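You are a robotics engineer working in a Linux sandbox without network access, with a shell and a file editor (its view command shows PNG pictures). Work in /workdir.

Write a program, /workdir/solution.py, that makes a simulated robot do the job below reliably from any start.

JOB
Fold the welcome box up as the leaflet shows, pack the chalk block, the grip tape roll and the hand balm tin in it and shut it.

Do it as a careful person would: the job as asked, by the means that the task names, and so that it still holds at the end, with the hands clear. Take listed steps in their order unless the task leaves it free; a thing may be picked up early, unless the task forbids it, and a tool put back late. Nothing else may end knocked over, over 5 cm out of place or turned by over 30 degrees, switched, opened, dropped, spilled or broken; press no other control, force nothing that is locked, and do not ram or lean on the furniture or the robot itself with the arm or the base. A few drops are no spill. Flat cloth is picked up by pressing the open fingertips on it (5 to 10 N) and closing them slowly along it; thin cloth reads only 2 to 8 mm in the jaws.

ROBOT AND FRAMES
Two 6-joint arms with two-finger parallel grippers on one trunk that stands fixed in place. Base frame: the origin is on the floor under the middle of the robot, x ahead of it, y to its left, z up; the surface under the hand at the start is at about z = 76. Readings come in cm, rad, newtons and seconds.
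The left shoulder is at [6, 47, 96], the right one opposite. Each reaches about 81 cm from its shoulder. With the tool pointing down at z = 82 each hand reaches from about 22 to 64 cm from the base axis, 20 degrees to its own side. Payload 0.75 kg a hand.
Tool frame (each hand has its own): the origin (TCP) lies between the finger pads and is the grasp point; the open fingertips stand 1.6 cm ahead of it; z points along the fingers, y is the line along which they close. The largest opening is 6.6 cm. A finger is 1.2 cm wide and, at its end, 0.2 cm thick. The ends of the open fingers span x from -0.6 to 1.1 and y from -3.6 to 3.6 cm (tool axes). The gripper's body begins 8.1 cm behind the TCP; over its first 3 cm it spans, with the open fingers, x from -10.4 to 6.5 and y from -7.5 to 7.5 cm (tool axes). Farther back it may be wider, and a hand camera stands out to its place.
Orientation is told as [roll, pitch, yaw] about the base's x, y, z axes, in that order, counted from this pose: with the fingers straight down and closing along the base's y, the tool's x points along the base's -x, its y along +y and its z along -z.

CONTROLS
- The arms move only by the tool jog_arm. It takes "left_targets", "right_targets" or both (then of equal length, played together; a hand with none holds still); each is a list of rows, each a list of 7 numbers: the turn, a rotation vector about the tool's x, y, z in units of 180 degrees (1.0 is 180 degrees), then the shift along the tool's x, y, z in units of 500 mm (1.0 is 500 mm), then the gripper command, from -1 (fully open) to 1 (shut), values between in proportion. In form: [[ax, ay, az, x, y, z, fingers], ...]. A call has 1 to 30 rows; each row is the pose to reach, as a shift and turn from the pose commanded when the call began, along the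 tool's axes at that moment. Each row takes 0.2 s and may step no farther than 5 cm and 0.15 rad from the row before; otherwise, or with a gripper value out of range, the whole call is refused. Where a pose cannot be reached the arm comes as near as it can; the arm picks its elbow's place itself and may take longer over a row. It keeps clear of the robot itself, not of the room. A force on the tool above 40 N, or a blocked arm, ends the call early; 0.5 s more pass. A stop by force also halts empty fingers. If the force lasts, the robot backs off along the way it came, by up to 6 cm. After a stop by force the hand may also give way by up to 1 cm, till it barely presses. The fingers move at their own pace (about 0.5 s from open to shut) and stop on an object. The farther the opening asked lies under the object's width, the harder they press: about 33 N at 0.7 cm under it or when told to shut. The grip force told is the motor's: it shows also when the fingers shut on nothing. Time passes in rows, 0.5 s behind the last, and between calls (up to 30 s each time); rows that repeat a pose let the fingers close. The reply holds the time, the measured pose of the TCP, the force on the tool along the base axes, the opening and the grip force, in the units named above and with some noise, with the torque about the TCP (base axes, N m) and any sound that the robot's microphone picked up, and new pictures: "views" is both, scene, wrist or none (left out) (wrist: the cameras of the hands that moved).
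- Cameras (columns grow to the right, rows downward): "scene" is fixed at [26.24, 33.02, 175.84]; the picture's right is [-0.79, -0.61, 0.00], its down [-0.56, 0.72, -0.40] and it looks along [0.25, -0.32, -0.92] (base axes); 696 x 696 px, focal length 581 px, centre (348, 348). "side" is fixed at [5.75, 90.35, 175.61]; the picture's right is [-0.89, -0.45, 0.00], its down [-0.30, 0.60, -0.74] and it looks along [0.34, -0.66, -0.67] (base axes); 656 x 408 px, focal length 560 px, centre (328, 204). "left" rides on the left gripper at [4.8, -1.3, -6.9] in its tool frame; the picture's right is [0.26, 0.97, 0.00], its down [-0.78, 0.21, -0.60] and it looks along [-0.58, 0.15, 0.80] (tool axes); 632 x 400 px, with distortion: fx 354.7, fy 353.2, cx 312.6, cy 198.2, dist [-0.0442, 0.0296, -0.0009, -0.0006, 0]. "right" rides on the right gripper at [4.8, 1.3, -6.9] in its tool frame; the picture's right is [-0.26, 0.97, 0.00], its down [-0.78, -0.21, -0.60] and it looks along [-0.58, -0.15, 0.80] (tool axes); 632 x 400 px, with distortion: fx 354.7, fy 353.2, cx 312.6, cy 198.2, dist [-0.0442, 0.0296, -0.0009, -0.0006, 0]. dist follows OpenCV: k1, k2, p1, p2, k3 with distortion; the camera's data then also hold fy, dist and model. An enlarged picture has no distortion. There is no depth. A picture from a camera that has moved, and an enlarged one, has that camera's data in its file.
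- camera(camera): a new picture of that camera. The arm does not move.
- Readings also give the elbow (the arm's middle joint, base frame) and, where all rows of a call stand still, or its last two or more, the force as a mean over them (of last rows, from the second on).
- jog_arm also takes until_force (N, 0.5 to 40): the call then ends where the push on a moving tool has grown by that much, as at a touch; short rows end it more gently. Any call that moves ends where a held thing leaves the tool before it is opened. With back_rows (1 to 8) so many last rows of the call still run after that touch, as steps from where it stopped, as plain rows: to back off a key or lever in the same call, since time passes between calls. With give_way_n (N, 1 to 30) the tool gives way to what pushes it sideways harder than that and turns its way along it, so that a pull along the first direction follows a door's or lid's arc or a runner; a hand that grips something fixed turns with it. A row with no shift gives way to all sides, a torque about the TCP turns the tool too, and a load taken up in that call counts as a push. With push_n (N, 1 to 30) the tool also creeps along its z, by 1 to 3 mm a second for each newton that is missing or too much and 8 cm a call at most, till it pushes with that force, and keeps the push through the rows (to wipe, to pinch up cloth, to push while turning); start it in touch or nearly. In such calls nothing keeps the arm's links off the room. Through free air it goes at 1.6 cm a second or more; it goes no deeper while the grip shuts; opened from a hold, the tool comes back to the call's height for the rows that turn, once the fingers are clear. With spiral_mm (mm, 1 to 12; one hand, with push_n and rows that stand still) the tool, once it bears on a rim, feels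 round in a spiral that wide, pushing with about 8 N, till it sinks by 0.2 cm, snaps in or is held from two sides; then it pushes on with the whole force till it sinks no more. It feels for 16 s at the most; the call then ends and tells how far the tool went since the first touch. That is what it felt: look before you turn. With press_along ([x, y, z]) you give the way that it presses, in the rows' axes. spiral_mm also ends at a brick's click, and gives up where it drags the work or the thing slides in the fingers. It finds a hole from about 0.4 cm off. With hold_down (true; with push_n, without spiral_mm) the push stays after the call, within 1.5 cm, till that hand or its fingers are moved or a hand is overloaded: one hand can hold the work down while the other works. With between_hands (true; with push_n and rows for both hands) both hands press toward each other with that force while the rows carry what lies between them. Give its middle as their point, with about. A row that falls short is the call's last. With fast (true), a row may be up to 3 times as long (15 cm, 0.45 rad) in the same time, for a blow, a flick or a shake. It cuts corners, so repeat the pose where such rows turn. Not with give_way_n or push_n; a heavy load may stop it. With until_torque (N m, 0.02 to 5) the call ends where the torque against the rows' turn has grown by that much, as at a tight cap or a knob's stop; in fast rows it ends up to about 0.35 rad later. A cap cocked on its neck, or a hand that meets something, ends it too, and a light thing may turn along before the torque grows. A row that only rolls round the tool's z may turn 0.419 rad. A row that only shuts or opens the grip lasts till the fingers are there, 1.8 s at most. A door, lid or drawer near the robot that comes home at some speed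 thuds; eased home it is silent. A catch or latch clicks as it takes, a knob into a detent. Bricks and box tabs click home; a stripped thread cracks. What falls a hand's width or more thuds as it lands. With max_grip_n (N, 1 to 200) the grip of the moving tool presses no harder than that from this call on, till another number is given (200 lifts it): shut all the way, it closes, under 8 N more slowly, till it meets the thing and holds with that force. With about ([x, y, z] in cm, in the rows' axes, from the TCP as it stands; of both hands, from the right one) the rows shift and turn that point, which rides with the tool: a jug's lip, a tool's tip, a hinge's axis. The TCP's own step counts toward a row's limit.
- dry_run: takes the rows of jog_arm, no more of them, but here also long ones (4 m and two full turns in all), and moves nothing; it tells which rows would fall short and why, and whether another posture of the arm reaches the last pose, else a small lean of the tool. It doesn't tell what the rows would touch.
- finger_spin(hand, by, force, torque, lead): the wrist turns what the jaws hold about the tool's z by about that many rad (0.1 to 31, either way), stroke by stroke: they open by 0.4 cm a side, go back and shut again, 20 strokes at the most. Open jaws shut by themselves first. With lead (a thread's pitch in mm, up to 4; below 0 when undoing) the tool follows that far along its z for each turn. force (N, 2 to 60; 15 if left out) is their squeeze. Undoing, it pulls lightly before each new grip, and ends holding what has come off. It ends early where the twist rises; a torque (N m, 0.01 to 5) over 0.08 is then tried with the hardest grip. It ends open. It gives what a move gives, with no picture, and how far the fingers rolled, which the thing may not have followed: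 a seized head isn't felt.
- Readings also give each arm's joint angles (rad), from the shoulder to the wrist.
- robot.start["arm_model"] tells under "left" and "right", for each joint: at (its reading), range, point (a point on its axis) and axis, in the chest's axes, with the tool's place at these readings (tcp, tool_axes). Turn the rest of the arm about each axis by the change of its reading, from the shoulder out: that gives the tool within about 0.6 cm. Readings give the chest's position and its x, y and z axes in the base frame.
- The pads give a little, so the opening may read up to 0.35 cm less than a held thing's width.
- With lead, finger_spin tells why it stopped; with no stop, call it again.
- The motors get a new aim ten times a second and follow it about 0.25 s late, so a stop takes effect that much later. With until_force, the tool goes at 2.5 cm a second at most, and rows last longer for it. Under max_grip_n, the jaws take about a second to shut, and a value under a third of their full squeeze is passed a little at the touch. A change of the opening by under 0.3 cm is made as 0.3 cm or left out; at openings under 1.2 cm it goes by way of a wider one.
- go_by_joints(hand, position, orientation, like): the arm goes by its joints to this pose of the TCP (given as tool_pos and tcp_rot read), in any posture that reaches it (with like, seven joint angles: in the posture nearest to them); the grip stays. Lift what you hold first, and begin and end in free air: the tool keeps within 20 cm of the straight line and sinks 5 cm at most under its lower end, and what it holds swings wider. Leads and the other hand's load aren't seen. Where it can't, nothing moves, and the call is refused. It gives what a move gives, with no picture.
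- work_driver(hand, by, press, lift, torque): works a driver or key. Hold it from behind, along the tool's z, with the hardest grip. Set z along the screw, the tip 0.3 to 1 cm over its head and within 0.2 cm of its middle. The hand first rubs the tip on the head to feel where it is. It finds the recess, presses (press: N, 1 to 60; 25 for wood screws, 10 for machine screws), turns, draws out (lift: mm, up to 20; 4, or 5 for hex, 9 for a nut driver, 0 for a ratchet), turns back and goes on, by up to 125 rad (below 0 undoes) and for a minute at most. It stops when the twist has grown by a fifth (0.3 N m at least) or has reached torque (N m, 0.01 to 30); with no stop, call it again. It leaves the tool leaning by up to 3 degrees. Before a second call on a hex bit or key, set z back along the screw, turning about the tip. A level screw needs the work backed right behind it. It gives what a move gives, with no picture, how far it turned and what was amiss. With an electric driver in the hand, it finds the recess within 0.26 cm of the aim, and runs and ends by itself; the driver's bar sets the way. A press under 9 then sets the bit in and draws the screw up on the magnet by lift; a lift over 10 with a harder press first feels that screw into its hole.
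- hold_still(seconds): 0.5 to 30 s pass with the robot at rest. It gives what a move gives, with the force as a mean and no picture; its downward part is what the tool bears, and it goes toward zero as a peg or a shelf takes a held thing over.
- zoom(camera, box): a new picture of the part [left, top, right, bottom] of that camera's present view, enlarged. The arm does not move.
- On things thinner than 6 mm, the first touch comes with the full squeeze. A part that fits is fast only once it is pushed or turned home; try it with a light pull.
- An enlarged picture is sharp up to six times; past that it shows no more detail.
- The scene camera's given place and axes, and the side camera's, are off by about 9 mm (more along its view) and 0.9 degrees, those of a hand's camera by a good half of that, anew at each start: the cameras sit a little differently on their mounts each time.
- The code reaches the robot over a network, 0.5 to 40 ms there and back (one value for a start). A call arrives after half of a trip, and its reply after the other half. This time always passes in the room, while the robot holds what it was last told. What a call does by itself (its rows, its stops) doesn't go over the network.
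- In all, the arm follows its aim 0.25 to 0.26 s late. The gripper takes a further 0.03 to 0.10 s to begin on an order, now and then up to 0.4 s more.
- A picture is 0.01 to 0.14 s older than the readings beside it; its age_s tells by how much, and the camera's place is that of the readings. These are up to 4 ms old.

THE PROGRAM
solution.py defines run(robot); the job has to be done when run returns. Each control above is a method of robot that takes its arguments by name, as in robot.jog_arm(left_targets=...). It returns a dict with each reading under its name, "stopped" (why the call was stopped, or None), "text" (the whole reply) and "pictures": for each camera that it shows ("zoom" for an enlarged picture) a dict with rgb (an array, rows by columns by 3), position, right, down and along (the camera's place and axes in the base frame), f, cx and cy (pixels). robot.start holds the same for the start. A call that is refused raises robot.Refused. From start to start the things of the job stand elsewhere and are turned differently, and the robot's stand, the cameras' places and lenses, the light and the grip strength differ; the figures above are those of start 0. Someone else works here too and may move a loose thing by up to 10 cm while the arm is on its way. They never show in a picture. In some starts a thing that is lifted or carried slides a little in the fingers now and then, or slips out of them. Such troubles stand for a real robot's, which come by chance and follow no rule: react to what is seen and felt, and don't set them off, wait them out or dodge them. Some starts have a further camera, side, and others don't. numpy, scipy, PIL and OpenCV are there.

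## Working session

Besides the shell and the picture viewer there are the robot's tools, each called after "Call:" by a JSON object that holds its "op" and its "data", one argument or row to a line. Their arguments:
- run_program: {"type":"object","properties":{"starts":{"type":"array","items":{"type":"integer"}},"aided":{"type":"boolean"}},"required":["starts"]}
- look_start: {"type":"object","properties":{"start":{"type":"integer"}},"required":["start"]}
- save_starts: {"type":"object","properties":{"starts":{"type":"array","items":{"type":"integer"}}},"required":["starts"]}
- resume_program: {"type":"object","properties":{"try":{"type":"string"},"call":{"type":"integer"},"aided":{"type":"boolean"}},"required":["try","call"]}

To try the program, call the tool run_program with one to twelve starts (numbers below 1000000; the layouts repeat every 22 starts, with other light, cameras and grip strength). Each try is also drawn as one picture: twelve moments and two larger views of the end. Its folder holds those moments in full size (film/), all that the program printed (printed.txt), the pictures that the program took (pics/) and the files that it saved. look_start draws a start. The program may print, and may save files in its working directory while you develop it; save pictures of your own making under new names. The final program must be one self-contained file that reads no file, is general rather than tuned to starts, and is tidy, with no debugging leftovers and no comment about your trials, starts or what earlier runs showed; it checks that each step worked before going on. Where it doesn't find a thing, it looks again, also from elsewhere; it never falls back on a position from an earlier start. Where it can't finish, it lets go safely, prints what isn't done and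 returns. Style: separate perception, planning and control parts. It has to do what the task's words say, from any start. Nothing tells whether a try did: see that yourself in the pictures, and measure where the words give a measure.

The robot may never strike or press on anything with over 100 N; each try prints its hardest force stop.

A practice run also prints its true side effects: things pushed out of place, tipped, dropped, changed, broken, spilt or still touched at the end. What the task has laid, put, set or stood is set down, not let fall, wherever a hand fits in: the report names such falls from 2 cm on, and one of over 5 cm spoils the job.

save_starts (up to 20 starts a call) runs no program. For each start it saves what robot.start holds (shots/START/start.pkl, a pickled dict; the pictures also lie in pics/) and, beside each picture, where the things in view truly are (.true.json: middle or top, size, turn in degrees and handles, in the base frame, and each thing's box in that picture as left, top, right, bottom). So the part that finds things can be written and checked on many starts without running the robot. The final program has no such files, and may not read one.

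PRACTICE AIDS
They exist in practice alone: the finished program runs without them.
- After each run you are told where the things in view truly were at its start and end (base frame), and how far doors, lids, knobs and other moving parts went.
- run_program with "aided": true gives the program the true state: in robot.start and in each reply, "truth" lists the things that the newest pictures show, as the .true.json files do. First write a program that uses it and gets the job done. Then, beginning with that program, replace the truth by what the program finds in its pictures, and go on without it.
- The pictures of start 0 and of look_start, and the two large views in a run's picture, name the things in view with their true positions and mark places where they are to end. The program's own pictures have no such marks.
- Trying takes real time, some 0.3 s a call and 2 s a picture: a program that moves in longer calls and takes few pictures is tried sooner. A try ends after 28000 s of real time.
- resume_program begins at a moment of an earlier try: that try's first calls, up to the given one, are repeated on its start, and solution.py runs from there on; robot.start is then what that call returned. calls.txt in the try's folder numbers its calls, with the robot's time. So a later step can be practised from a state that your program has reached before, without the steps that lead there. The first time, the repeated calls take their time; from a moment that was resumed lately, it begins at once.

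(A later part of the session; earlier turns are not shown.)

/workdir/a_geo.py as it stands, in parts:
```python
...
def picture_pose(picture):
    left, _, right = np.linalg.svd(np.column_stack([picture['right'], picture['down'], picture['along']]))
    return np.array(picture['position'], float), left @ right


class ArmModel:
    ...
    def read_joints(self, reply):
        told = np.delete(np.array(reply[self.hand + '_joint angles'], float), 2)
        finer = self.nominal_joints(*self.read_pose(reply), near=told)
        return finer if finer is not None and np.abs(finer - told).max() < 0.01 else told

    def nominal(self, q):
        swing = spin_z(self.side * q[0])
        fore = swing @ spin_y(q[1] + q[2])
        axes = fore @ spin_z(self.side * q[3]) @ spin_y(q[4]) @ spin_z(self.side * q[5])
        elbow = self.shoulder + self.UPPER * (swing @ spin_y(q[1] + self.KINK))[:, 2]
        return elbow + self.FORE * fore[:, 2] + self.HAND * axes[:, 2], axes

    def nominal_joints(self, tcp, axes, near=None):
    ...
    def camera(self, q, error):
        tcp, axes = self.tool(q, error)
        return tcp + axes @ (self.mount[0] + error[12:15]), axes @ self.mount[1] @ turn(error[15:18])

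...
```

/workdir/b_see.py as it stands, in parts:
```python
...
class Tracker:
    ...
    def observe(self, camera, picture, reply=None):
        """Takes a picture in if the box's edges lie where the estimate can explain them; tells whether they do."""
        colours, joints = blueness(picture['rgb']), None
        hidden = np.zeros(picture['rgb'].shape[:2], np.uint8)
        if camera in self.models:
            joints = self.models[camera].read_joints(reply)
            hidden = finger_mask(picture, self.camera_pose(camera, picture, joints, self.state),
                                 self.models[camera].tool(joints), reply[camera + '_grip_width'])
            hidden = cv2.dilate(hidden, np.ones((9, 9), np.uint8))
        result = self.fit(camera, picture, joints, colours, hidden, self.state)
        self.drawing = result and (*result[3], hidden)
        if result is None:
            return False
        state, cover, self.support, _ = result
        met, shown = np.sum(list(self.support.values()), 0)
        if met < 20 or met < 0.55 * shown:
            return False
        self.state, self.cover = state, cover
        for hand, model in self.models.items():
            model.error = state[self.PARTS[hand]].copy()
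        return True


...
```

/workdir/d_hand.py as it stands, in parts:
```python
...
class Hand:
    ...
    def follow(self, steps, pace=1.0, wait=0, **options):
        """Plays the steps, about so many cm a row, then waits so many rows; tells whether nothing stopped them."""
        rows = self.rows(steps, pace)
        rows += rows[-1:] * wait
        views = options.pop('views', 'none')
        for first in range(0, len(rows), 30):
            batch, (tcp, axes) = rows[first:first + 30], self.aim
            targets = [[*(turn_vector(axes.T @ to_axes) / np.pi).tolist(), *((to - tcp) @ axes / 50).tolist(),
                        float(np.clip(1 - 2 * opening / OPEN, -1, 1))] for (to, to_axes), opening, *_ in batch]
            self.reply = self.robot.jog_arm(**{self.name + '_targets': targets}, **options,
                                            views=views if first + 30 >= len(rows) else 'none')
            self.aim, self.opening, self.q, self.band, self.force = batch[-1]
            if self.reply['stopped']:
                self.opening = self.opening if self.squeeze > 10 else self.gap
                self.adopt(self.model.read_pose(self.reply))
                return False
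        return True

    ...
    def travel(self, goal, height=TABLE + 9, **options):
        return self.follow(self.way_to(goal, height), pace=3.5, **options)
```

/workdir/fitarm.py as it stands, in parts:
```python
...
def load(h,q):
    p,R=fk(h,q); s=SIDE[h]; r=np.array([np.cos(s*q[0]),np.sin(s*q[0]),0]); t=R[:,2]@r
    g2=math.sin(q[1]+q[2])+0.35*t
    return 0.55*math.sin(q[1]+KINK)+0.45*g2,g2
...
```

```bash
cd /workdir; cat e_job.py dev.py e.py mk.py
```

```text
# ----------------------------------------------------------------------------------------------
# Control: the job
# ----------------------------------------------------------------------------------------------

class Job:
    def __init__(self, robot):
        self.robot = robot
        self.left, self.right = Hand(robot, 'left'), Hand(robot, 'right')
        self.tracker = None

    @property
    def box(self):
        return self.tracker.box

    def park(self):
        for hand, place in ((self.left, (30, 62, 104)), (self.right, (30, -55, 106))):
            hand.place_by_joints(np.array(place, float), about(UP, 25 * -hand.model.side) @ DOWN)

    def look(self, hand, pose=None, height=TABLE + 9):
        """Takes a picture with a hand's camera, from a pose if one is given; tells whether the box was made out."""
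        if pose is None:
            hand.reply = self.robot.camera(camera=hand.name)
        else:
            hand.travel(pose, height, wait=1, views='wrist')
        picture = hand.reply['pictures'].get(hand.name)
        return picture is not None and self.tracker.observe(hand.name, picture, hand.reply)

    def survey(self):
        self.park()
        picture = self.robot.camera(camera='scene')['pictures']['scene']
        box, share = find_blank(TableMap(picture, picture_pose(picture)))
        self.tracker = Tracker({'left': self.left.model, 'right': self.right.model}, box)
        self.tracker.observe('scene', picture)

    def calibrate(self):
        target = self.box.at(0, 3)
        for twist, lean, roll in ((0, 10, 0), (-90, 5, 30), (-90, 5, -30), (0, -15, 0), (90, 5, -30), (90, 5, 30), (0, 30, 0)):
            pose = view_from(self.left.model, target, twist, 24, lean, roll)
            if pose:
                self.look(self.left, pose, TABLE + 12)

    def facing(self, name, plan, along=0.0):
        """The jaws for a flap, turned whichever way round suits the plan."""
        choices = [Jaws(self.box, name, facing, along) for facing in (1, -1)]
        plans = [plan(jaws) for jaws in choices]
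        return choices[plans.index(easiest(self.left.model, plans))].facing

    def pinch_up(self, name, width, top, facing, press=13.0, along=0.0):
        hand = self.left
        self.look(hand, Jaws(self.box, name, facing, along).middle(width - 3, 7, 90, OPEN))
        jaws = Jaws(self.box, name, facing, along)
        steps = pinch_setting(jaws, width, press)
        hand.follow(steps[:1], pace=2)
        hand.follow(steps[1:], pace=0.4, wait=2)
        steps = pinch_roll(jaws, width, hand.gap - 0.1, top, press)
        hand.follow(steps)
        last = steps[-1]
        hand.follow([last.using(force=np.zeros(3)), last.shifted(UP * 1.0), last.shifted(UP * 3.5)])
        self.tracker.expect(self.box.bent({name: top - 30}), 0.5, 2, {name: 12})
        return self.look(hand, jaws.middle(1.0, 8, 90, OPEN))

    def stand_up(self, name, width, facing):
        hand = self.left
        jaws = Jaws(self.box, name, facing)
        steps = scoop(jaws, width, self.box.angles[name])
        hand.follow(steps[:2], pace=1.5)
        hand.follow(steps[2:], pace=0.4)
        hand.follow([hand.meant.using(1.0)] * 2 + [jaws.along_flap(90, 0.8, 1.0), jaws.along_flap(90, 0.8, 0.0)], pace=0.5, wait=3)

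    def crease(self, name, facing, top, rest):
        hand = self.left
        jaws = Jaws(self.box, name, facing)
        hand.follow([jaws.along_flap(a, 0.8, 0.0) for a in np.linspace(90, top, 6)], wait=2)
        self.note('top')
        hand.follow([jaws.along_flap(a, 0.8, 0.0) for a in np.linspace(top, rest, 6)])

    def let_go(self, name, facing, rest):
        hand = self.left
        jaws = Jaws(self.box, name, facing)
        hand.follow([hand.meant.using(3.0)] * 3 + [jaws.along_flap(rest, 6, 3.0)])
        self.tracker.expect(self.box.bent({name: rest}), 0.5, 2, {name: 10})
        return self.look(hand, jaws.middle(-1.0, 9, 90, OPEN))

    def note(self, what):
        pass


# ---------------- development harness ----------------
import pickle, base64, zlib
np.set_printoptions(precision=2, suppress=True, linewidth=200)
TRUE = {'left side': 'left side', 'right side': 'right side', 'front wall': 'front', 'wall top': 'top', 'inner wall': 'inner',
        'back wall': 'back', 'lid': 'lid', 'lid flap': 'flap', 'left lid wing': 'left wing', 'right lid wing': 'right wing'}
SHORT = {n: (''.join(w[0] for w in n.split()) if ' ' in n else n) for n in FLAPS}
class Spy:
    def __init__(s, robot, n=0):
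        s.r, s.start, s.Refused, s.n, s.last, s.log = robot, robot.start, robot.Refused, n, robot.start, []
    def __getattr__(s, k):
        f = getattr(s.r, k)
        def call(**kw):
            r = s.last = f(**kw); s.n += 1
            for l in r['text'].split('\n'):
                if not l.startswith(('t:', 'left_', 'right_', 'chest', 'left joints allow', 'right joints allow', 'stops so far')) and l.strip() and k not in ('camera', 'zoom'): print('  >>', s.n, l[:220])
            return r
        return call
def true_angles(r):
    return {TRUE.get(t['name'][12:], t['name'][12:]): t['now'] for t in r.get('truth', []) if 'now' in t and t['name'].startswith('welcome')}
def fmt(a): return ' '.join('%s=%.0f' % (SHORT[k], v) for k, v in a.items() if abs(v) > 1.5)
_observe = Tracker.observe
def observe(self, camera, picture, reply=None):
    ok = _observe(self, camera, picture, reply); im = picture['rgb'][:, :, ::-1].copy(); r = SPY.last
    if self.drawing:
        for u, s, m in zip(*self.drawing[:3]):
            if s: cv2.circle(im, (int(u[0] + .5), int(u[1] + .5)), 1, (0, 255, 0) if m else (0, 0, 255), -1)
    cv2.imwrite('k%03d.jpg' % SPY.n, im)
    tb = [t for t in r.get('truth', []) if t['name'] == 'welcome box']
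    print('%d t%.0f see %s %s %s' % (SPY.n, r['t'], camera, 'ok' if ok else 'FAIL', np.sum(list(self.support.values()), 0)), self.state[self.POSE].round(1),
          ' '.join('%s=%.0f%s' % (SHORT[k], v, '?' if self.doubt(k) > 3 else '') for k, v in self.box.angles.items() if abs(v) > 1.5),
          *(['| true', tb[0]['centre'][:2], tb[0]['yaw'], 'tilt%s' % tb[0]['tilt'] if tb[0]['tilt'] else ''] if tb else []), fmt(true_angles(r)))
    return ok
Tracker.observe = observe
_follow = Hand.follow
VERBOSE = [True]
def follow(self, steps, pace=1.0, wait=0, **o):
    ok = _follow(self, steps, pace, wait, **o); r = self.reply
    SPY.log.append((self.name, self.q, self.band, self.force, self.aim, self.model.read_joints(r), r[self.name + '_wrist_force'], r[self.name + '_moment']))
    if VERBOSE[0] and pace < 3: print('   %d %s lag' % (SPY.n, self.name[0]), self.lag, 'F', r[self.name + '_wrist_force'], 'w', self.gap, 'gf', self.squeeze)
    return ok
Hand.follow = follow
def note(self, what, cam='left'):
    r = SPY.camera(camera=cam); cv2.imwrite('k%03d.jpg' % SPY.n, r['pictures'][cam]['rgb'][:, :, ::-1].copy())
    tb = [t for t in r.get('truth', []) if t['name'] == 'welcome box']
    print('%d note %s' % (SPY.n, what), *([tb[0]['centre'], tb[0]['yaw'], tb[0]['tilt']] if tb else []), fmt(true_angles(r)))
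Job.note = note
def overview(job, what='', rad=20):
    c = SPY.start['pictures']['scene'] if 'scene' in SPY.start.get('pictures', {}) else job.scene0
    X = job.box.at(0, 2, 3); u = project(c, picture_pose(c), X); k = c['f'] * rad / norm(X - c['position'])
    r = SPY.zoom(camera='scene', box=[int(max(0, u[0] - k)), int(max(0, u[1] - k)), int(min(696, u[0] + k)), int(min(696, u[1] + k))])
    cv2.imwrite('k%03d.jpg' % SPY.n, r['pictures']['zoom']['rgb'][:, :, ::-1].copy())
    print('%d over %s' % (SPY.n, what), fmt(true_angles(r)))
def save(job, tag):
    keep = [(o, o.robot) for o in (job, job.left, job.right)]
    for o, _ in keep: o.robot = None
    reps = job.left.reply, job.right.reply
    for h in (job.left, job.right): h.reply = {k: v for k, v in h.reply.items() if k not in ('pictures', 'truth')}
    job.tracker.drawing = None
    def plain(o): return {k: v for k, v in o.__dict__.items() if k not in ('model', 'models', 'left', 'right', 'tracker', 'robot')}
    pickle.dump([plain(o) for o in (job, job.left, job.right, job.left.model, job.right.model, job.tracker)], open('s%03d.pkl' % SPY.n, 'wb'))
    for o, r in keep: o.robot = r
    job.left.reply, job.right.reply = reps
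    print('== SAVED', SPY.n, tag)
def begin(robot):
    global SPY
    SPY = Spy(robot, globals().get('RESUME_AT', 0))
    if 'RESUME' not in globals():
        job = Job(SPY); job.scene0 = {k: v for k, v in robot.start['pictures']['scene'].items() if k != 'rgb'}; return job
    objs = [c.__new__(c) for c in (Job, Hand, Hand, ArmModel, ArmModel, Tracker)]
    for o, d in zip(objs, pickle.loads(zlib.decompress(base64.b64decode(RESUME)))): o.__dict__.update(d)
    job, l, r, lm, rm, tr = objs
    job.left, job.right, job.tracker, l.model, r.model, tr.models = l, r, tr, lm, rm, {'left': lm, 'right': rm}
    job.robot = l.robot = r.robot = SPY
    return job
def run(robot):
    job = begin(robot)
    try: trial(job)
    finally: pickle.dump(SPY.log, open('log.pkl', 'wb'))
def trial(job):
    job.survey(); job.calibrate(); save(job,'calibrated'); print(np.degrees(job.left.model.error[:6]),job.left.model.error[12:15])
    n='left side'; f=job.facing(n,lambda j:pinch_roll(j,4.31,6.2,57,13))
    job.pinch_up(n,4.31,57,f); save(job,'pinched')
    job.stand_up(n,4.31,f); job.note('stood'); save(job,'stood')
    job.crease(n,f,105,80); job.let_go(n,f,80)
    for top in (120,130):
        a=job.box.angles[n]; j=Jaws(job.box,n,f)
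        job.left.follow([j.along_flap(a,6,3),j.along_flap(a,0.8,3),j.along_flap(a,0.8,0)],wait=3)
        job.crease(n,f,top,top-30); job.let_go(n,f,top-30)
    overview(job); save(job,'done')
# python3 mk.py [runs/NNN_startS call]  -> dev solution.py (with resume state); python3 mk.py final -> tidy solution.py
import sys,base64,zlib
src=''.join(open(f).read() for f in ('a_geo.py','b_see.py','c_plan.py','d_hand.py','e_job.py'))
if sys.argv[1:]!=['final']:
    src+=open('dev.py').read()+open('e.py').read()
    if len(sys.argv)>2: src+='\nRESUME_AT=%d\nRESUME=%r\n'%(int(sys.argv[2]),base64.b64encode(zlib.compress(open('%s/s%03d.pkl'%(sys.argv[1],int(sys.argv[2])),'rb').read())))
else: src=src.rstrip('\n')+'\n'
open('solution.py','w').write(src); compile(src,'solution.py','exec')
```

```bash
cd /workdir; sed -i 's/press=13.0/press=8.0/' e_job.py; sed -i 's/57,13)/57,8)/' e.py; python3 mk.py; python3 - <<'E'
import json
for n in range(22):
    t=json.load(open(f'shots/{n}/pics/000_scene.true.json')) if False else None
import glob
print(glob.glob('shots/2/*')+glob.glob('shots/2/pics/*'))
E
```

```text
['shots/2/start.pkl', 'shots/2/pics', 'shots/2/pics/000_scene.png', 'shots/2/pics/000_left.json', 'shots/2/pics/000_left.png', 'shots/2/pics/000_side.true.json', 'shots/2/pics/000_scene.json', 'shots/2/pics/000_scene.true.json', 'shots/2/pics/000_right.true.json', 'shots/2/pics/000_right.png', 'shots/2/pics/000_left.true.json', 'shots/2/pics/000_side.json', 'shots/2/pics/000_right.json', 'shots/2/pics/000_side.png']
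```

Call:
{"op": "run_program", "data": {
  "starts": [2],
  "aided": true
}}

```text
start 2: the program crashed; ended at 4 s after 3 calls; force stops 0; side effects: none; picture: runs/022_start2/film.png
truly, at the start (base frame, cm): welcome box middle [50.2, 23.1, 76.1], turned 0.0 degrees; chalk block middle [35.0, -9.4, 78.3], turned 15.0 degrees; welcome box inside top [50.2, 23.3, 76.3], turned 0.0 degrees; grip tape roll middle [43.8, -7.6, 78.1], turned 11.0 degrees; hand balm tin middle [52.6, -5.8, 78.1], turned 11.0 degrees; welcome box left side middle [39.3, 23.0, 76.1], turned to 0.0 degrees (shut 90.0, open 0.0); welcome box left front ear middle [39.4, 13.5, 76.1], turned to -0.0 degrees (shut 90.0, open 0.0); welcome box left back ear middle [39.3, 32.3, 76.1], turned to 0.0 degrees (shut 90.0, open 0.0); goods board middle [43.8, -7.6, 76.4], turned 11.0 degrees; welcome box front wall middle [50.2, 13.8, 76.1], turned to -0.0 degrees (shut 90.0, open 0.0); welcome box back wall middle [50.1, 32.4, 76.1], turned to -0.0 degrees (shut 90.0, open 0.0); welcome box wall top middle [50.2, 11.3, 76.1], turned to 0.0 degrees (shut 90.0, open 0.0); welcome box inner wall middle [50.3, 8.9, 76.1], turned to 0.0 degrees (shut 90.0, open 0.0); welcome box left lid wing middle [40.2, 41.4, 76.1], turned to 0.0 degrees (shut 90.0, open 0.0); welcome box lid middle [50.0, 41.2, 76.1], turned to -0.0 degrees (shut 90.0, open 0.0); welcome box right side middle [61.0, 23.2, 76.1], turned to 0.0 degrees (shut 90.0, open 0.0)
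truly, at the end (base frame, cm): welcome box middle [50.2, 23.1, 76.1], turned 0.0 degrees; chalk block middle [35.0, -9.4, 78.3], turned 15.0 degrees; welcome box inside top [50.2, 23.3, 76.3], turned 0.0 degrees; grip tape roll middle [43.8, -7.6, 78.1], turned 11.0 degrees; hand balm tin middle [52.6, -5.8, 78.1], turned 11.0 degrees; teal t-shirt middle [34.8, -53.6, 79.0], its own corners (two of the hem, then the upper outer ends) [[27.1, -51.5, 76.2], [33.7, -56.4, 76.5], [33.6, -62.1, 76.1], [29.3, -44.6, 76.1]], the middle of its top edge [44.7, -56.0, 76.9], 18% lying open; table box right latch middle [59.3, -57.4, 87.9], turned to 148.0 degrees (shut 0.0, open 150.0); welcome box left lid wing middle [40.2, 41.4, 76.1], turned to 0.0 degrees (shut 90.0, open 0.0); welcome box lid flap middle [50.0, 49.6, 76.1], turned to 0.0 degrees (shut 90.0, open 0.0); storage box middle [59.0, -40.0, 84.0], turned -89.0 degrees; kitchen scale tare button middle [49.4, -76.5, 77.9], slid to -0.0 (shut 0.0, open 0.2); welcome box lid middle [50.0, 41.2, 76.1], turned to -0.0 degrees (shut 90.0, open 0.0); welcome box left back ear middle [39.3, 32.3, 76.1], turned to 0.0 degrees (shut 90.0, open 0.0); kitchen scale middle [58.0, -71.0, 76.9], turned -90.0 degrees
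truly, parts that move: welcome box left side turns from 90 (shut) to 0 (open) degrees: 0 at the start, 0 to 0 on the way, 0 at the end; welcome box left front ear turns from 90 (shut) to 0 (open) degrees: -0 at the start, -0 to -0 on the way, -0 at the end; welcome box left back ear turns from 90 (shut) to 0 (open) degrees: 0 at the start, 0 to 0 on the way, 0 at the end; welcome box front wall turns from 90 (shut) to 0 (open) degrees: -0 at the start, -0 to -0 on the way, -0 at the end; welcome box back wall turns from 90 (shut) to 0 (open) degrees: -0 at the start, -0 to -0 on the way, -0 at the end; welcome box wall top turns from 90 (shut) to 0 (open) degrees: 0 at the start, 0 to 0 on the way, 0 at the end; welcome box inner wall turns from 90 (shut) to 0 (open) degrees: 0 at the start, 0 to 0 on the way, 0 at the end; welcome box left lid wing turns from 90 (shut) to 0 (open) degrees: 0 at the start, 0 to 0 on the way, 0 at the end
Traceback (most recent call last):
  File "solution.py", line 973, in run
    try: trial(job)
         ~~~~~^^^^^
  File "solution.py", line 976, in trial
    job.survey(); job.calibrate(); save(job,'calibrated'); print(np.degrees(job.left.model.error[:6]),job.left.model.error[12:15])
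    ~~~~~~~~~~^^
  File "solution.py", line 842, in survey
    self.tracker.observe('scene', picture)
    ~~~~~~~~~~~~~~~~~~~~^^^^^^^^^^^^^^^^^^
  File "solution.py", line 925, in observe
    print('%d t%.0f see %s %s %s' % (SPY.n, r['t'], camera, 'ok' if ok else 'FAIL', np.sum(list(self.support.values()), 0)), self.state[self.POSE].round(1),
                                            ~^^^^^
KeyError: 't'
```

```bash
cd /workdir; python3 - <<'E'
import pickle
s=pickle.load(open('shots/2/start.pkl','rb'))
print({k:v for k,v in s['pictures']['left'].items() if k!='rgb'})
print(s.keys())
E
ls runs/022_start2 runs/022_start2/pics; cat runs/022_start2/calls.txt | cut -c1-300; cat runs/022_start2/printed.txt | head
```

```text
{'position': array([ 30.58,  21.09, 110.27]), 'right': array([-0.2533,  0.9674,  0.0105]), 'down': array([0.7807, 0.1979, 0.5927]), 'along': array([ 0.5712,  0.1583, -0.8054]), 'f': 354.7, 'cx': 312.6, 'cy': 198.2, 'fy': 353.2, 'dist': array([-0.0442,  0.0296, -0.0009, -0.0006,  0.    ]), 'model': 'radial', 'age_s': 0.028}
dict_keys(['stopped', 'text', 't', 'left_tool_pos', 'left_tcp_rot', 'left_wrist_force', 'left_moment', 'left_grip_width', 'left_gripper_force', 'left_joint angles', 'left_elbow', 'right_tool_pos', 'right_tcp_rot', 'right_wrist_force', 'right_moment', 'right_grip_width', 'right_gripper_force', 'right_joint angles', 'right_elbow', 'chest position', 'chest axes', 'pictures', 'arm_model'])
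runs/022_start2:
calls.txt
film
film.png
k003.jpg
log.pkl
pics
printed.txt
solution.py

runs/022_start2/pics:
000_left.json
000_left.png
000_right.json
000_right.png
000_scene.json
000_scene.png
000_side.json
000_side.png
003_scene.json
003_scene.png
1 2.2 s go_by_joints
2 4.4 s go_by_joints
3 4.5 s camera
Traceback (most recent call last):
  File "solution.py", line 973, in run
    try: trial(job)
         ~~~~~^^^^^
  File "solution.py", line 976, in trial
    job.survey(); job.calibrate(); save(job,'calibrated'); print(np.degrees(job.left.model.error[:6]),job.left.model.error[12:15])
```

```bash
cd /workdir; python3 - <<'E'
import re
def sub(f,a,b,c=1):
    s=open(f).read(); assert a in s,(f,a); open(f,'w').write(s.replace(a,b,c))
sub('a_geo.py','''    def nominal(self, q):''','''    def picture_joints(self, picture, reply):
        """The joints at the moment of a picture, which was taken at about these readings."""
        place, view = picture_pose(picture)
        axes, near = view @ self.mount[1].T, self.read_joints(reply)
        finer = self.nominal_joints(place - axes @ self.mount[0], axes, near)
        return near if finer is None else finer

    def nominal(self, q):''')
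sub('b_see.py','joints = self.models[camera].read_joints(reply)','joints = self.models[camera].picture_joints(picture, reply)')
sub('e_job.py','''        if pose is None:
            hand.reply = self.robot.camera(camera=hand.name)
        else:
            hand.travel(pose, height, wait=1, views='wrist')
        picture = hand.reply['pictures'].get(hand.name)
        return picture is not None and self.tracker.observe(hand.name, picture, hand.reply)
''','''        if pose is not None:
            hand.travel(pose, height, wait=1)
        picture = self.robot.camera(camera=hand.name)['pictures'][hand.name]
        return self.tracker.observe(hand.name, picture, hand.reply)
''')
sub('d_hand.py','''        views = options.pop('views', 'none')
''','')
sub('d_hand.py','''**options,
                                            views=views if first + 30 >= len(rows) else 'none')''',"views='none', **options)")
sub('dev.py',"r = s.last = f(**kw); s.n += 1","r = s.last = f(**kw); s.n += 1; s.t = r.get('t', s.t)")
sub('dev.py',"s.r, s.start,","s.t = 0; s.r, s.start,")
sub('dev.py',"(SPY.n, r['t'], camera","(SPY.n, SPY.t, camera")
E
cat > sub.py <<'E'
def sub(f,a,b,c=1):
    s=open(f).read(); assert a in s,(f,a); open(f,'w').write(s.replace(a,b,c))
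E
python3 mk.py
```

```text
(no output)
```

Call:
{"op": "run_program", "data": {
  "starts": [2],
  "aided": true
}}

```text
start 2: the program ran to its end; ended at 106 s after 50 calls; force stops 0; side effects: none; picture: runs/023_start2/film.png
truly, at the start (base frame, cm): welcome box middle [50.2, 23.1, 76.1], turned 0.0 degrees; chalk block middle [35.0, -9.4, 78.3], turned 15.0 degrees; welcome box inside top [50.2, 23.3, 76.3], turned 0.0 degrees; grip tape roll middle [43.8, -7.6, 78.1], turned 11.0 degrees; hand balm tin middle [52.6, -5.8, 78.1], turned 11.0 degrees; welcome box left side middle [39.3, 23.0, 76.1], turned to 0.0 degrees (shut 90.0, open 0.0); welcome box left front ear middle [39.4, 13.5, 76.1], turned to -0.0 degrees (shut 90.0, open 0.0); welcome box left back ear middle [39.3, 32.3, 76.1], turned to 0.0 degrees (shut 90.0, open 0.0); goods board middle [43.8, -7.6, 76.4], turned 11.0 degrees; welcome box front wall middle [50.2, 13.8, 76.1], turned to -0.0 degrees (shut 90.0, open 0.0); welcome box back wall middle [50.1, 32.4, 76.1], turned to -0.0 degrees (shut 90.0, open 0.0); welcome box wall top middle [50.2, 11.3, 76.1], turned to 0.0 degrees (shut 90.0, open 0.0); welcome box inner wall middle [50.3, 8.9, 76.1], turned to 0.0 degrees (shut 90.0, open 0.0); welcome box left lid wing middle [40.2, 41.4, 76.1], turned to 0.0 degrees (shut 90.0, open 0.0); welcome box lid middle [50.0, 41.2, 76.1], turned to -0.0 degrees (shut 90.0, open 0.0); welcome box right side middle [61.0, 23.2, 76.1], turned to 0.0 degrees (shut 90.0, open 0.0)
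truly, at the end (base frame, cm): welcome box middle [50.7, 23.1, 76.2], turned 1.0 degrees; chalk block middle [35.0, -9.4, 78.3], turned 15.0 degrees; welcome box inside top [50.7, 23.3, 76.3], turned 1.0 degrees; grip tape roll middle [43.8, -7.6, 78.1], turned 11.0 degrees; hand balm tin middle [52.6, -5.8, 78.1], turned 11.0 degrees; welcome box left side middle [39.9, 22.9, 76.4], turned to 6.1 degrees (shut 90.0, open 0.0); welcome box left front ear middle [40.0, 13.4, 76.4], turned to 0.0 degrees (shut 90.0, open 0.0); welcome box left back ear middle [39.7, 32.2, 76.4], turned to 0.0 degrees (shut 90.0, open 0.0); welcome box front wall middle [50.8, 13.8, 76.2], turned to 0.3 degrees (shut 90.0, open 0.0); welcome box back wall middle [50.5, 32.4, 76.2], turned to 0.0 degrees (shut 90.0, open 0.0); welcome box wall top middle [50.9, 11.3, 76.2], turned to -0.0 degrees (shut 90.0, open 0.0); welcome box inner wall middle [50.9, 8.8, 76.2], turned to -0.0 degrees (shut 90.0, open 0.0); welcome box right side middle [61.5, 23.3, 76.2], turned to 0.1 degrees (shut 90.0, open 0.0); welcome box left lid wing middle [40.5, 41.3, 76.2], turned to 0.1 degrees (shut 90.0, open 0.0); welcome box lid middle [50.4, 41.2, 76.2], turned to -0.0 degrees (shut 90.0, open 0.0); welcome box right front ear middle [61.6, 13.8, 76.2], turned to 0.0 degrees (shut 90.0, open 0.0)
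truly, parts that move: welcome box left side turns from 90 (shut) to 0 (open) degrees: 0 at the start, 0 to 6.1 on the way, 6.1 at the end; welcome box left front ear turns from 90 (shut) to 0 (open) degrees: -0 at the start, -0 to -0 on the way, 0 at the end; welcome box left back ear turns from 90 (shut) to 0 (open) degrees: 0 at the start, 0 to 0 on the way, 0 at the end; welcome box front wall turns from 90 (shut) to 0 (open) degrees: -0 at the start, -0 to 0.3 on the way, 0.3 at the end; welcome box back wall turns from 90 (shut) to 0 (open) degrees: -0 at the start, -0 to 0.2 on the way, 0 at the end; welcome box wall top turns from 90 (shut) to 0 (open) degrees: 0 at the start, 0 to 0 on the way, -0 at the end; welcome box inner wall turns from 90 (shut) to 0 (open) degrees: 0 at the start, 0 to 0 on the way, -0 at the end; welcome box left lid wing turns from 90 (shut) to 0 (open) degrees: 0 at the start, 0 to 0.1 on the way, 0.1 at the end
3 t4 see scene ok [326 326] [48.5 22.4  1. ]  | true [50.2, 23.1] 0.0  
5 t9 see left ok [105 105] [50.1 22.1  1.1]  | true [50.2, 23.1] 0.0  
7 t15 see left ok [155 159] [50.8 22.8  0.5]  | true [50.2, 23.1] 0.0  
9 t19 see left ok [117 117] [51.  22.7  0.5]  | true [50.2, 23.1] 0.0  
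11 t24 see left ok [134 134] [51.1 22.7  0.3]  | true [50.2, 23.1] 0.0  
13 t29 see left ok [124 124] [51.1 22.8  0.3]  | true [50.2, 23.1] 0.0  
15 t33 see left ok [167 167] [51.1 22.8  0.3]  | true [50.2, 23.1] 0.0  
17 t39 see left ok [165 165] [51.1 22.8  0.2]  | true [50.2, 23.1] 0.0  
== SAVED 17 calibrated
[-0.25 -0.11 -0.21  1.73 -2.38 -0.71] [-0.07  0.18  0.08]
19 t42 see left ok [87 87] [51.1 22.8  0.2]  | true [50.2, 23.1] 0.0  
   20 l lag [-0.12  0.24 -0.06] F [3.6, -1.7, 4.8] w 6.59 gf 0.1
   21 l lag [-0.07 -0.01  0.02] F [-12.1, 7.0, 18.4] w 6.16 gf 8.8
   22 l lag [ 0.06 -0.05 -0.3 ] F [-15.0, 6.6, 15.0] w 4.45 gf 0.0
   23 l lag [ 0.07 -0.   -0.06] F [-3.2, 1.5, -7.1] w 4.6 gf 0.0
25 t57 see left ok [83 83] [51.5 22.7  0.7] ls=5 | true [50.7, 23.1] 1.0  ls=6
== SAVED 25 pinched
   26 l lag [-0.05  0.09  0.06] F [2.7, -0.9, 4.8] w 5.89 gf 0.0
   27 l lag [ 0.05 -0.04 -0.06] F [-12.1, 7.0, 1.2] w 0.0 gf 23.9
   28 l lag [ 0.16  0.14 -0.04] F [3.8, -2.1, 3.5] w 0.0 gf 26.2
29 note stood [50.7, 23.1, 76.2] 1.0 0 ls=6
== SAVED 29 stood
   30 l lag [ 0.13  0.06 -0.03] F [-14.3, 7.9, 2.0] w 0.0 gf 25.7
31 note top [50.7, 23.1, 76.2] 1.0 0 ls=6
   32 l lag [ 0.11 -0.03 -0.01] F [11.5, -7.0, -5.3] w 0.0 gf 25.8
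   33 l lag [-0.04  0.02  0.06] F [-1.1, 2.6, -7.8] w 3.0 gf 0.1
35 t77 see left ok [50 58] [51.5 22.7  0.8] ls=80? | true [50.7, 23.1] 1.0  ls=6
   36 l lag [ 0.17 -0.05 -0.04] F [-8.4, 5.8, 3.3] w 0.0 gf 25.6
   37 l lag [ 0.05 -0.03 -0.11] F [-18.1, 8.7, 3.4] w 0.0 gf 25.5
38 note top [50.7, 23.1, 76.2] 1.0 0 ls=6
   39 l lag [ 0.08 -0.02 -0.02] F [12.0, -8.3, -5.4] w 0.0 gf 26.3
   40 l lag [ 0.02  0.   -0.07] F [-0.6, 2.1, -8.1] w 3.0 gf 0.0
42 t91 see left ok [53 53] [51.6 22.7  0.7] ls=90? | true [50.7, 23.1] 1.0  ls=6
   43 l lag [-0.01  0.07  0.01] F [1.9, -1.6, 2.7] w 0.0 gf 25.6
   44 l lag [0.1  0.04 0.03] F [-20.1, 9.9, 3.7] w 0.0 gf 25.2
45 note top [50.7, 23.1, 76.2] 1.0 0 ls=6
   46 l lag [ 0.06 -0.    0.14] F [13.1, -7.6, -4.8] w 0.0 gf 26.0
   47 l lag [-0.02  0.06  0.03] F [-2.1, -0.4, -7.3] w 3.0 gf 0.0
49 t106 see left ok [53 96] [51.6 22.7  0.7] ls=113 | true [50.7, 23.1] 1.0  ls=6
50 over  ls=6
== SAVED 50 done
```

```bash
cd /workdir; ls runs | tr '\n' ' '; d=$(ls -d runs/019_*); tail -60 $d/solution.py | cut -c1-220; cat $d/printed.txt | cut -c1-200
```

```text
003_start15 004_start14 005_start14 006_start14 006_start3 007_start14 008_start14 009_start14 010_start14 011_start0 012_start0 013_start0 014_start0 015_start0 016_start0 017_start0 018_start0 019_start0 020_start0 021_start15 021_start16 021_start19 022_start2 023_start2             if i+30<n: k.pop('views',None)
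            s.last=s.r.jog_arm(**a,**k); s.say()
            for h,v in rows.items():
                s.cmd[h],s.g[h],s.q[h],s.sg[h]=v[i:i+30][-1]
                if s.last['stopped']: s.cmd[h]=s.tcp(h); s.sync(h)
                s.log.append((h,s.last['t'],s.q[h],s.sg[h],s.tcp(h),s.last[h+'_wrist_force'],s.last[h+'_moment']))
            if s.last['stopped']: print('STOP',s.last['stopped']); break
        return s.last
    def go(s,h,*wps,v=2.,**kw): return s.play({h:s.path(h,wps,v)},**kw)
    def by(s,h,d,v=0.5,**kw): return s.go(h,(s.want(h)[0]+d,),v=v,**kw)
    def touch(s,h,d,far,depth=0.15,step=0.2,verbose=False):
        d=unit(d); s.by(h,d*step); l0=s.lag(h)@d
        for i in range(int(far/step)):
            s.by(h,d*step); l=l0-s.lag(h)@d
            if verbose: s.show(h,'  t')
            if l>depth: return s.pose(h)[0]
    def show(s,h,tag=''):
        p,R=s.pose(h); c,C=s.want(h); L=s.last
        print(tag,h[0],'t%.1f'%L['t'],'p',p.round(2),'lag',(p-c).round(2),'F',L[h+'_wrist_force'],'w',L[h+'_grip_width'])
    def zoom(s,cam,X,rad,name=None):
        c=s.cams[cam]; u=proj(c,X); k=c['f']*rad/np.linalg.norm(np.asarray(X)-c['position']); H,W=c['rgb'].shape[:2]
        kx=k*max(1,W/H)
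        r=s.r.zoom(camera=cam,box=[int(max(0,u[0]-kx)),int(max(0,u[1]-k)),int(min(W,u[0]+kx)),int(min(H,u[1]+k))])
        if name: sv(name,r['pictures']['zoom'])
        return r
def angles(r):
    return {''.join(w[0] for w in t['name'][12:].split()):t['now'] for t in r.get('truth',[]) if 'now' in t and t['name'].startswith('welcome')}
def boxpose(r):
    for t in r['truth']:
        if t['name']=='welcome box': return np.array(t['centre']),t['yaw'],t['tilt']
def G(w): return float(np.clip(1-2*w/6.6,-1,1))
def run(robot):
    b=Bot(robot); c,yaw,_=boxpose(robot.start); c[2]=76; B=Rz(yaw); W=lambda x,y,z:c+B@[x,y,z]
    k=[0]; h='left'
    def look(tag):
        nonlocal c,B
        k[0]+=1; r=robot.camera(camera='left'); sv('k%02d'%k[0],r['pictures']['left']); bp=boxpose(r); print('   ',k[0],tag,{a:v for a,v in angles(r).items() if abs(v)>0.5},bp[0],'gf',b.last['left_gripper_force'])
        return r
    RL=lambda t:B@frame([sind(t),0,-cosd(t)],[0,-1,0]); ax=lambda t:B@[cosd(t),0,sind(t)]
    b.go(h,(W(-10.6,0,10),RL(4),-1))
    t=4; b.go(h,(W(-10.6,0,1.0),RL(t)))
    p=b.touch(h,-EZ,2.5,0.1,step=0.1); b.show(h)
    b.by(h,B@[1.3,0,0],v=0.3); b.show(h); look('pushed')
    w=6.6; Bt=b.want(h)[0]-3.3*ax(t)
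    A=Bt+6.6*ax(1.5)-EZ*0.85
    b.go(h,(A-3.3*ax(1),RL(1)),v=0.2); b.show(h); look('level')
    t=1
    for i in range(3):
        w-=0.31; t-=0.5
        b.go(h,(b.want(h)[0],RL(t),G(w)),(None,),(None,)); b.show(h); look('close %.1f'%t)
        if b.last['left_gripper_force']>9 and i>0: break
    w=b.last['left_grip_width']; A=b.want(h)[0]+w/2*ax(t); L=4.35; d=w-L; t0=t
    def at(th):
        e=np.array([d+L*cosd(th),L*sind(th)]); ww=np.linalg.norm(e); rho=np.degrees(np.arctan2(e[1],e[0]))
        return (A-ww/2*ax(t0-rho),RL(t0-rho),G(ww-0.6-th*0.008))
    for a in (5,10,15,20,25,30,40,50):
        b.go(h,*[at(x) for x in (np.arange(a-4,a+1,2) if a<=30 else np.arange(a-8,a+1,2))]); b.show(h); r=look('roll %d'%a)
    b.by(h,EZ*1.2); b.go(h,(None,None,-1),(None,),(None,)); b.by(h,EZ*3); r=look('open')
    robot.hold_still(seconds=3); look('later')
    pickle.dump((b.state(),c,B),open('st.pkl','wb'))
 l t13.4 p [37.12 20.77 76.33] lag [-0.05  0.09  0.23] F [-0.7, 0.1, 15.5] w 6.59
 l t15.2 p [37.83 19.98 76.3 ] lag [-0.11  0.36  0.2 ] F [-11.7, 13.0, 11.7] w 6.59
    1 pushed {} [43.8 11.8 76.2] gf 0.4
 l t16.8 p [37.89 19.92 76.17] lag [-0.05  0.3   1.04] F [-18.8, 18.6, 25.4] w 6.62
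    2 level {} [43.8 11.7 76.2] gf 0.0
 l t18.0 p [37.87 19.95 76.15] lag [-0.07  0.33  1.02] F [-19.1, 19.5, 26.6] w 6.52
    3 close 0.5 {} [43.8 11.7 76.2] gf 7.6
 l t19.2 p [38.   19.86 76.15] lag [0.07 0.25 1.02] F [-18.1, 17.5, 23.6] w 6.12
    4 close 0.0 {} [44.  11.5 76.1] gf 6.2
 l t20.4 p [38.29 19.53 76.15] lag [ 0.36 -0.09  1.02] F [-13.3, 13.8, 20.4] w 5.87
    5 close -0.5 {} [44.4 11.1 76.1] gf 4.9
 l t21.6 p [38.44 19.38 76.35] lag [ 0.5  -0.23  1.03] F [-10.8, 12.5, 16.1] w 5.65
    6 roll 5 {'ls': 4.8} [44.6 10.9 76.1] gf 12.5
 l t22.9 p [38.43 19.37 76.61] lag [ 0.47 -0.22  1.1 ] F [-10.9, 11.8, 16.3] w 5.62
    7 roll 10 {'ls': 9.3} [44.6 10.8 76.1] gf 12.6
 l t24.1 p [38.5  19.33 76.85] lag [ 0.51 -0.23  1.15] F [-9.9, 11.0, 15.9] w 5.58
    8 roll 15 {'ls': 14.6} [44.6 10.8 76.1] gf 11.1
 l t25.3 p [38.55 19.29 77.1 ] lag [ 0.53 -0.21  1.22] F [-10.6, 12.2, 17.1] w 5.51
    9 roll 20 {'ls': 19.4} [44.6 10.8 76.1] gf 14.0
 l t26.5 p [38.61 19.19 77.31] lag [ 0.55 -0.26  1.25] F [-11.2, 12.3, 17.2] w 5.44
    10 roll 25 {'ls': 24.6} [44.6 10.8 76.1] gf 12.1
 l t27.7 p [38.61 19.19 77.54] lag [ 0.49 -0.19  1.32] F [-12.1, 13.5, 17.9] w 5.26
    11 roll 30 {'ls': 29.0} [44.6 10.8 76.1] gf 10.1
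 l t29.3 p [38.75 19.02 77.9 ] lag [ 0.51 -0.18  1.37] F [-11.9, 13.2, 18.6] w 4.9
    12 roll 40 {'ls': 37.3} [44.7 10.7 76.1] gf 6.4
 l t30.9 p [38.87 18.86 78.26] lag [ 0.47 -0.12  1.47] F [-11.9, 14.1, 18.0] w 4.72
    13 roll 50 {'ls': 45.4} [44.7 10.7 76.1] gf 7.1
    14 open {'ls': 19.0} [45.1 10.2 76.1] gf 0.1
    15 later {'ls': 19.0} [45.1 10.2 76.1] gf 0.1
```

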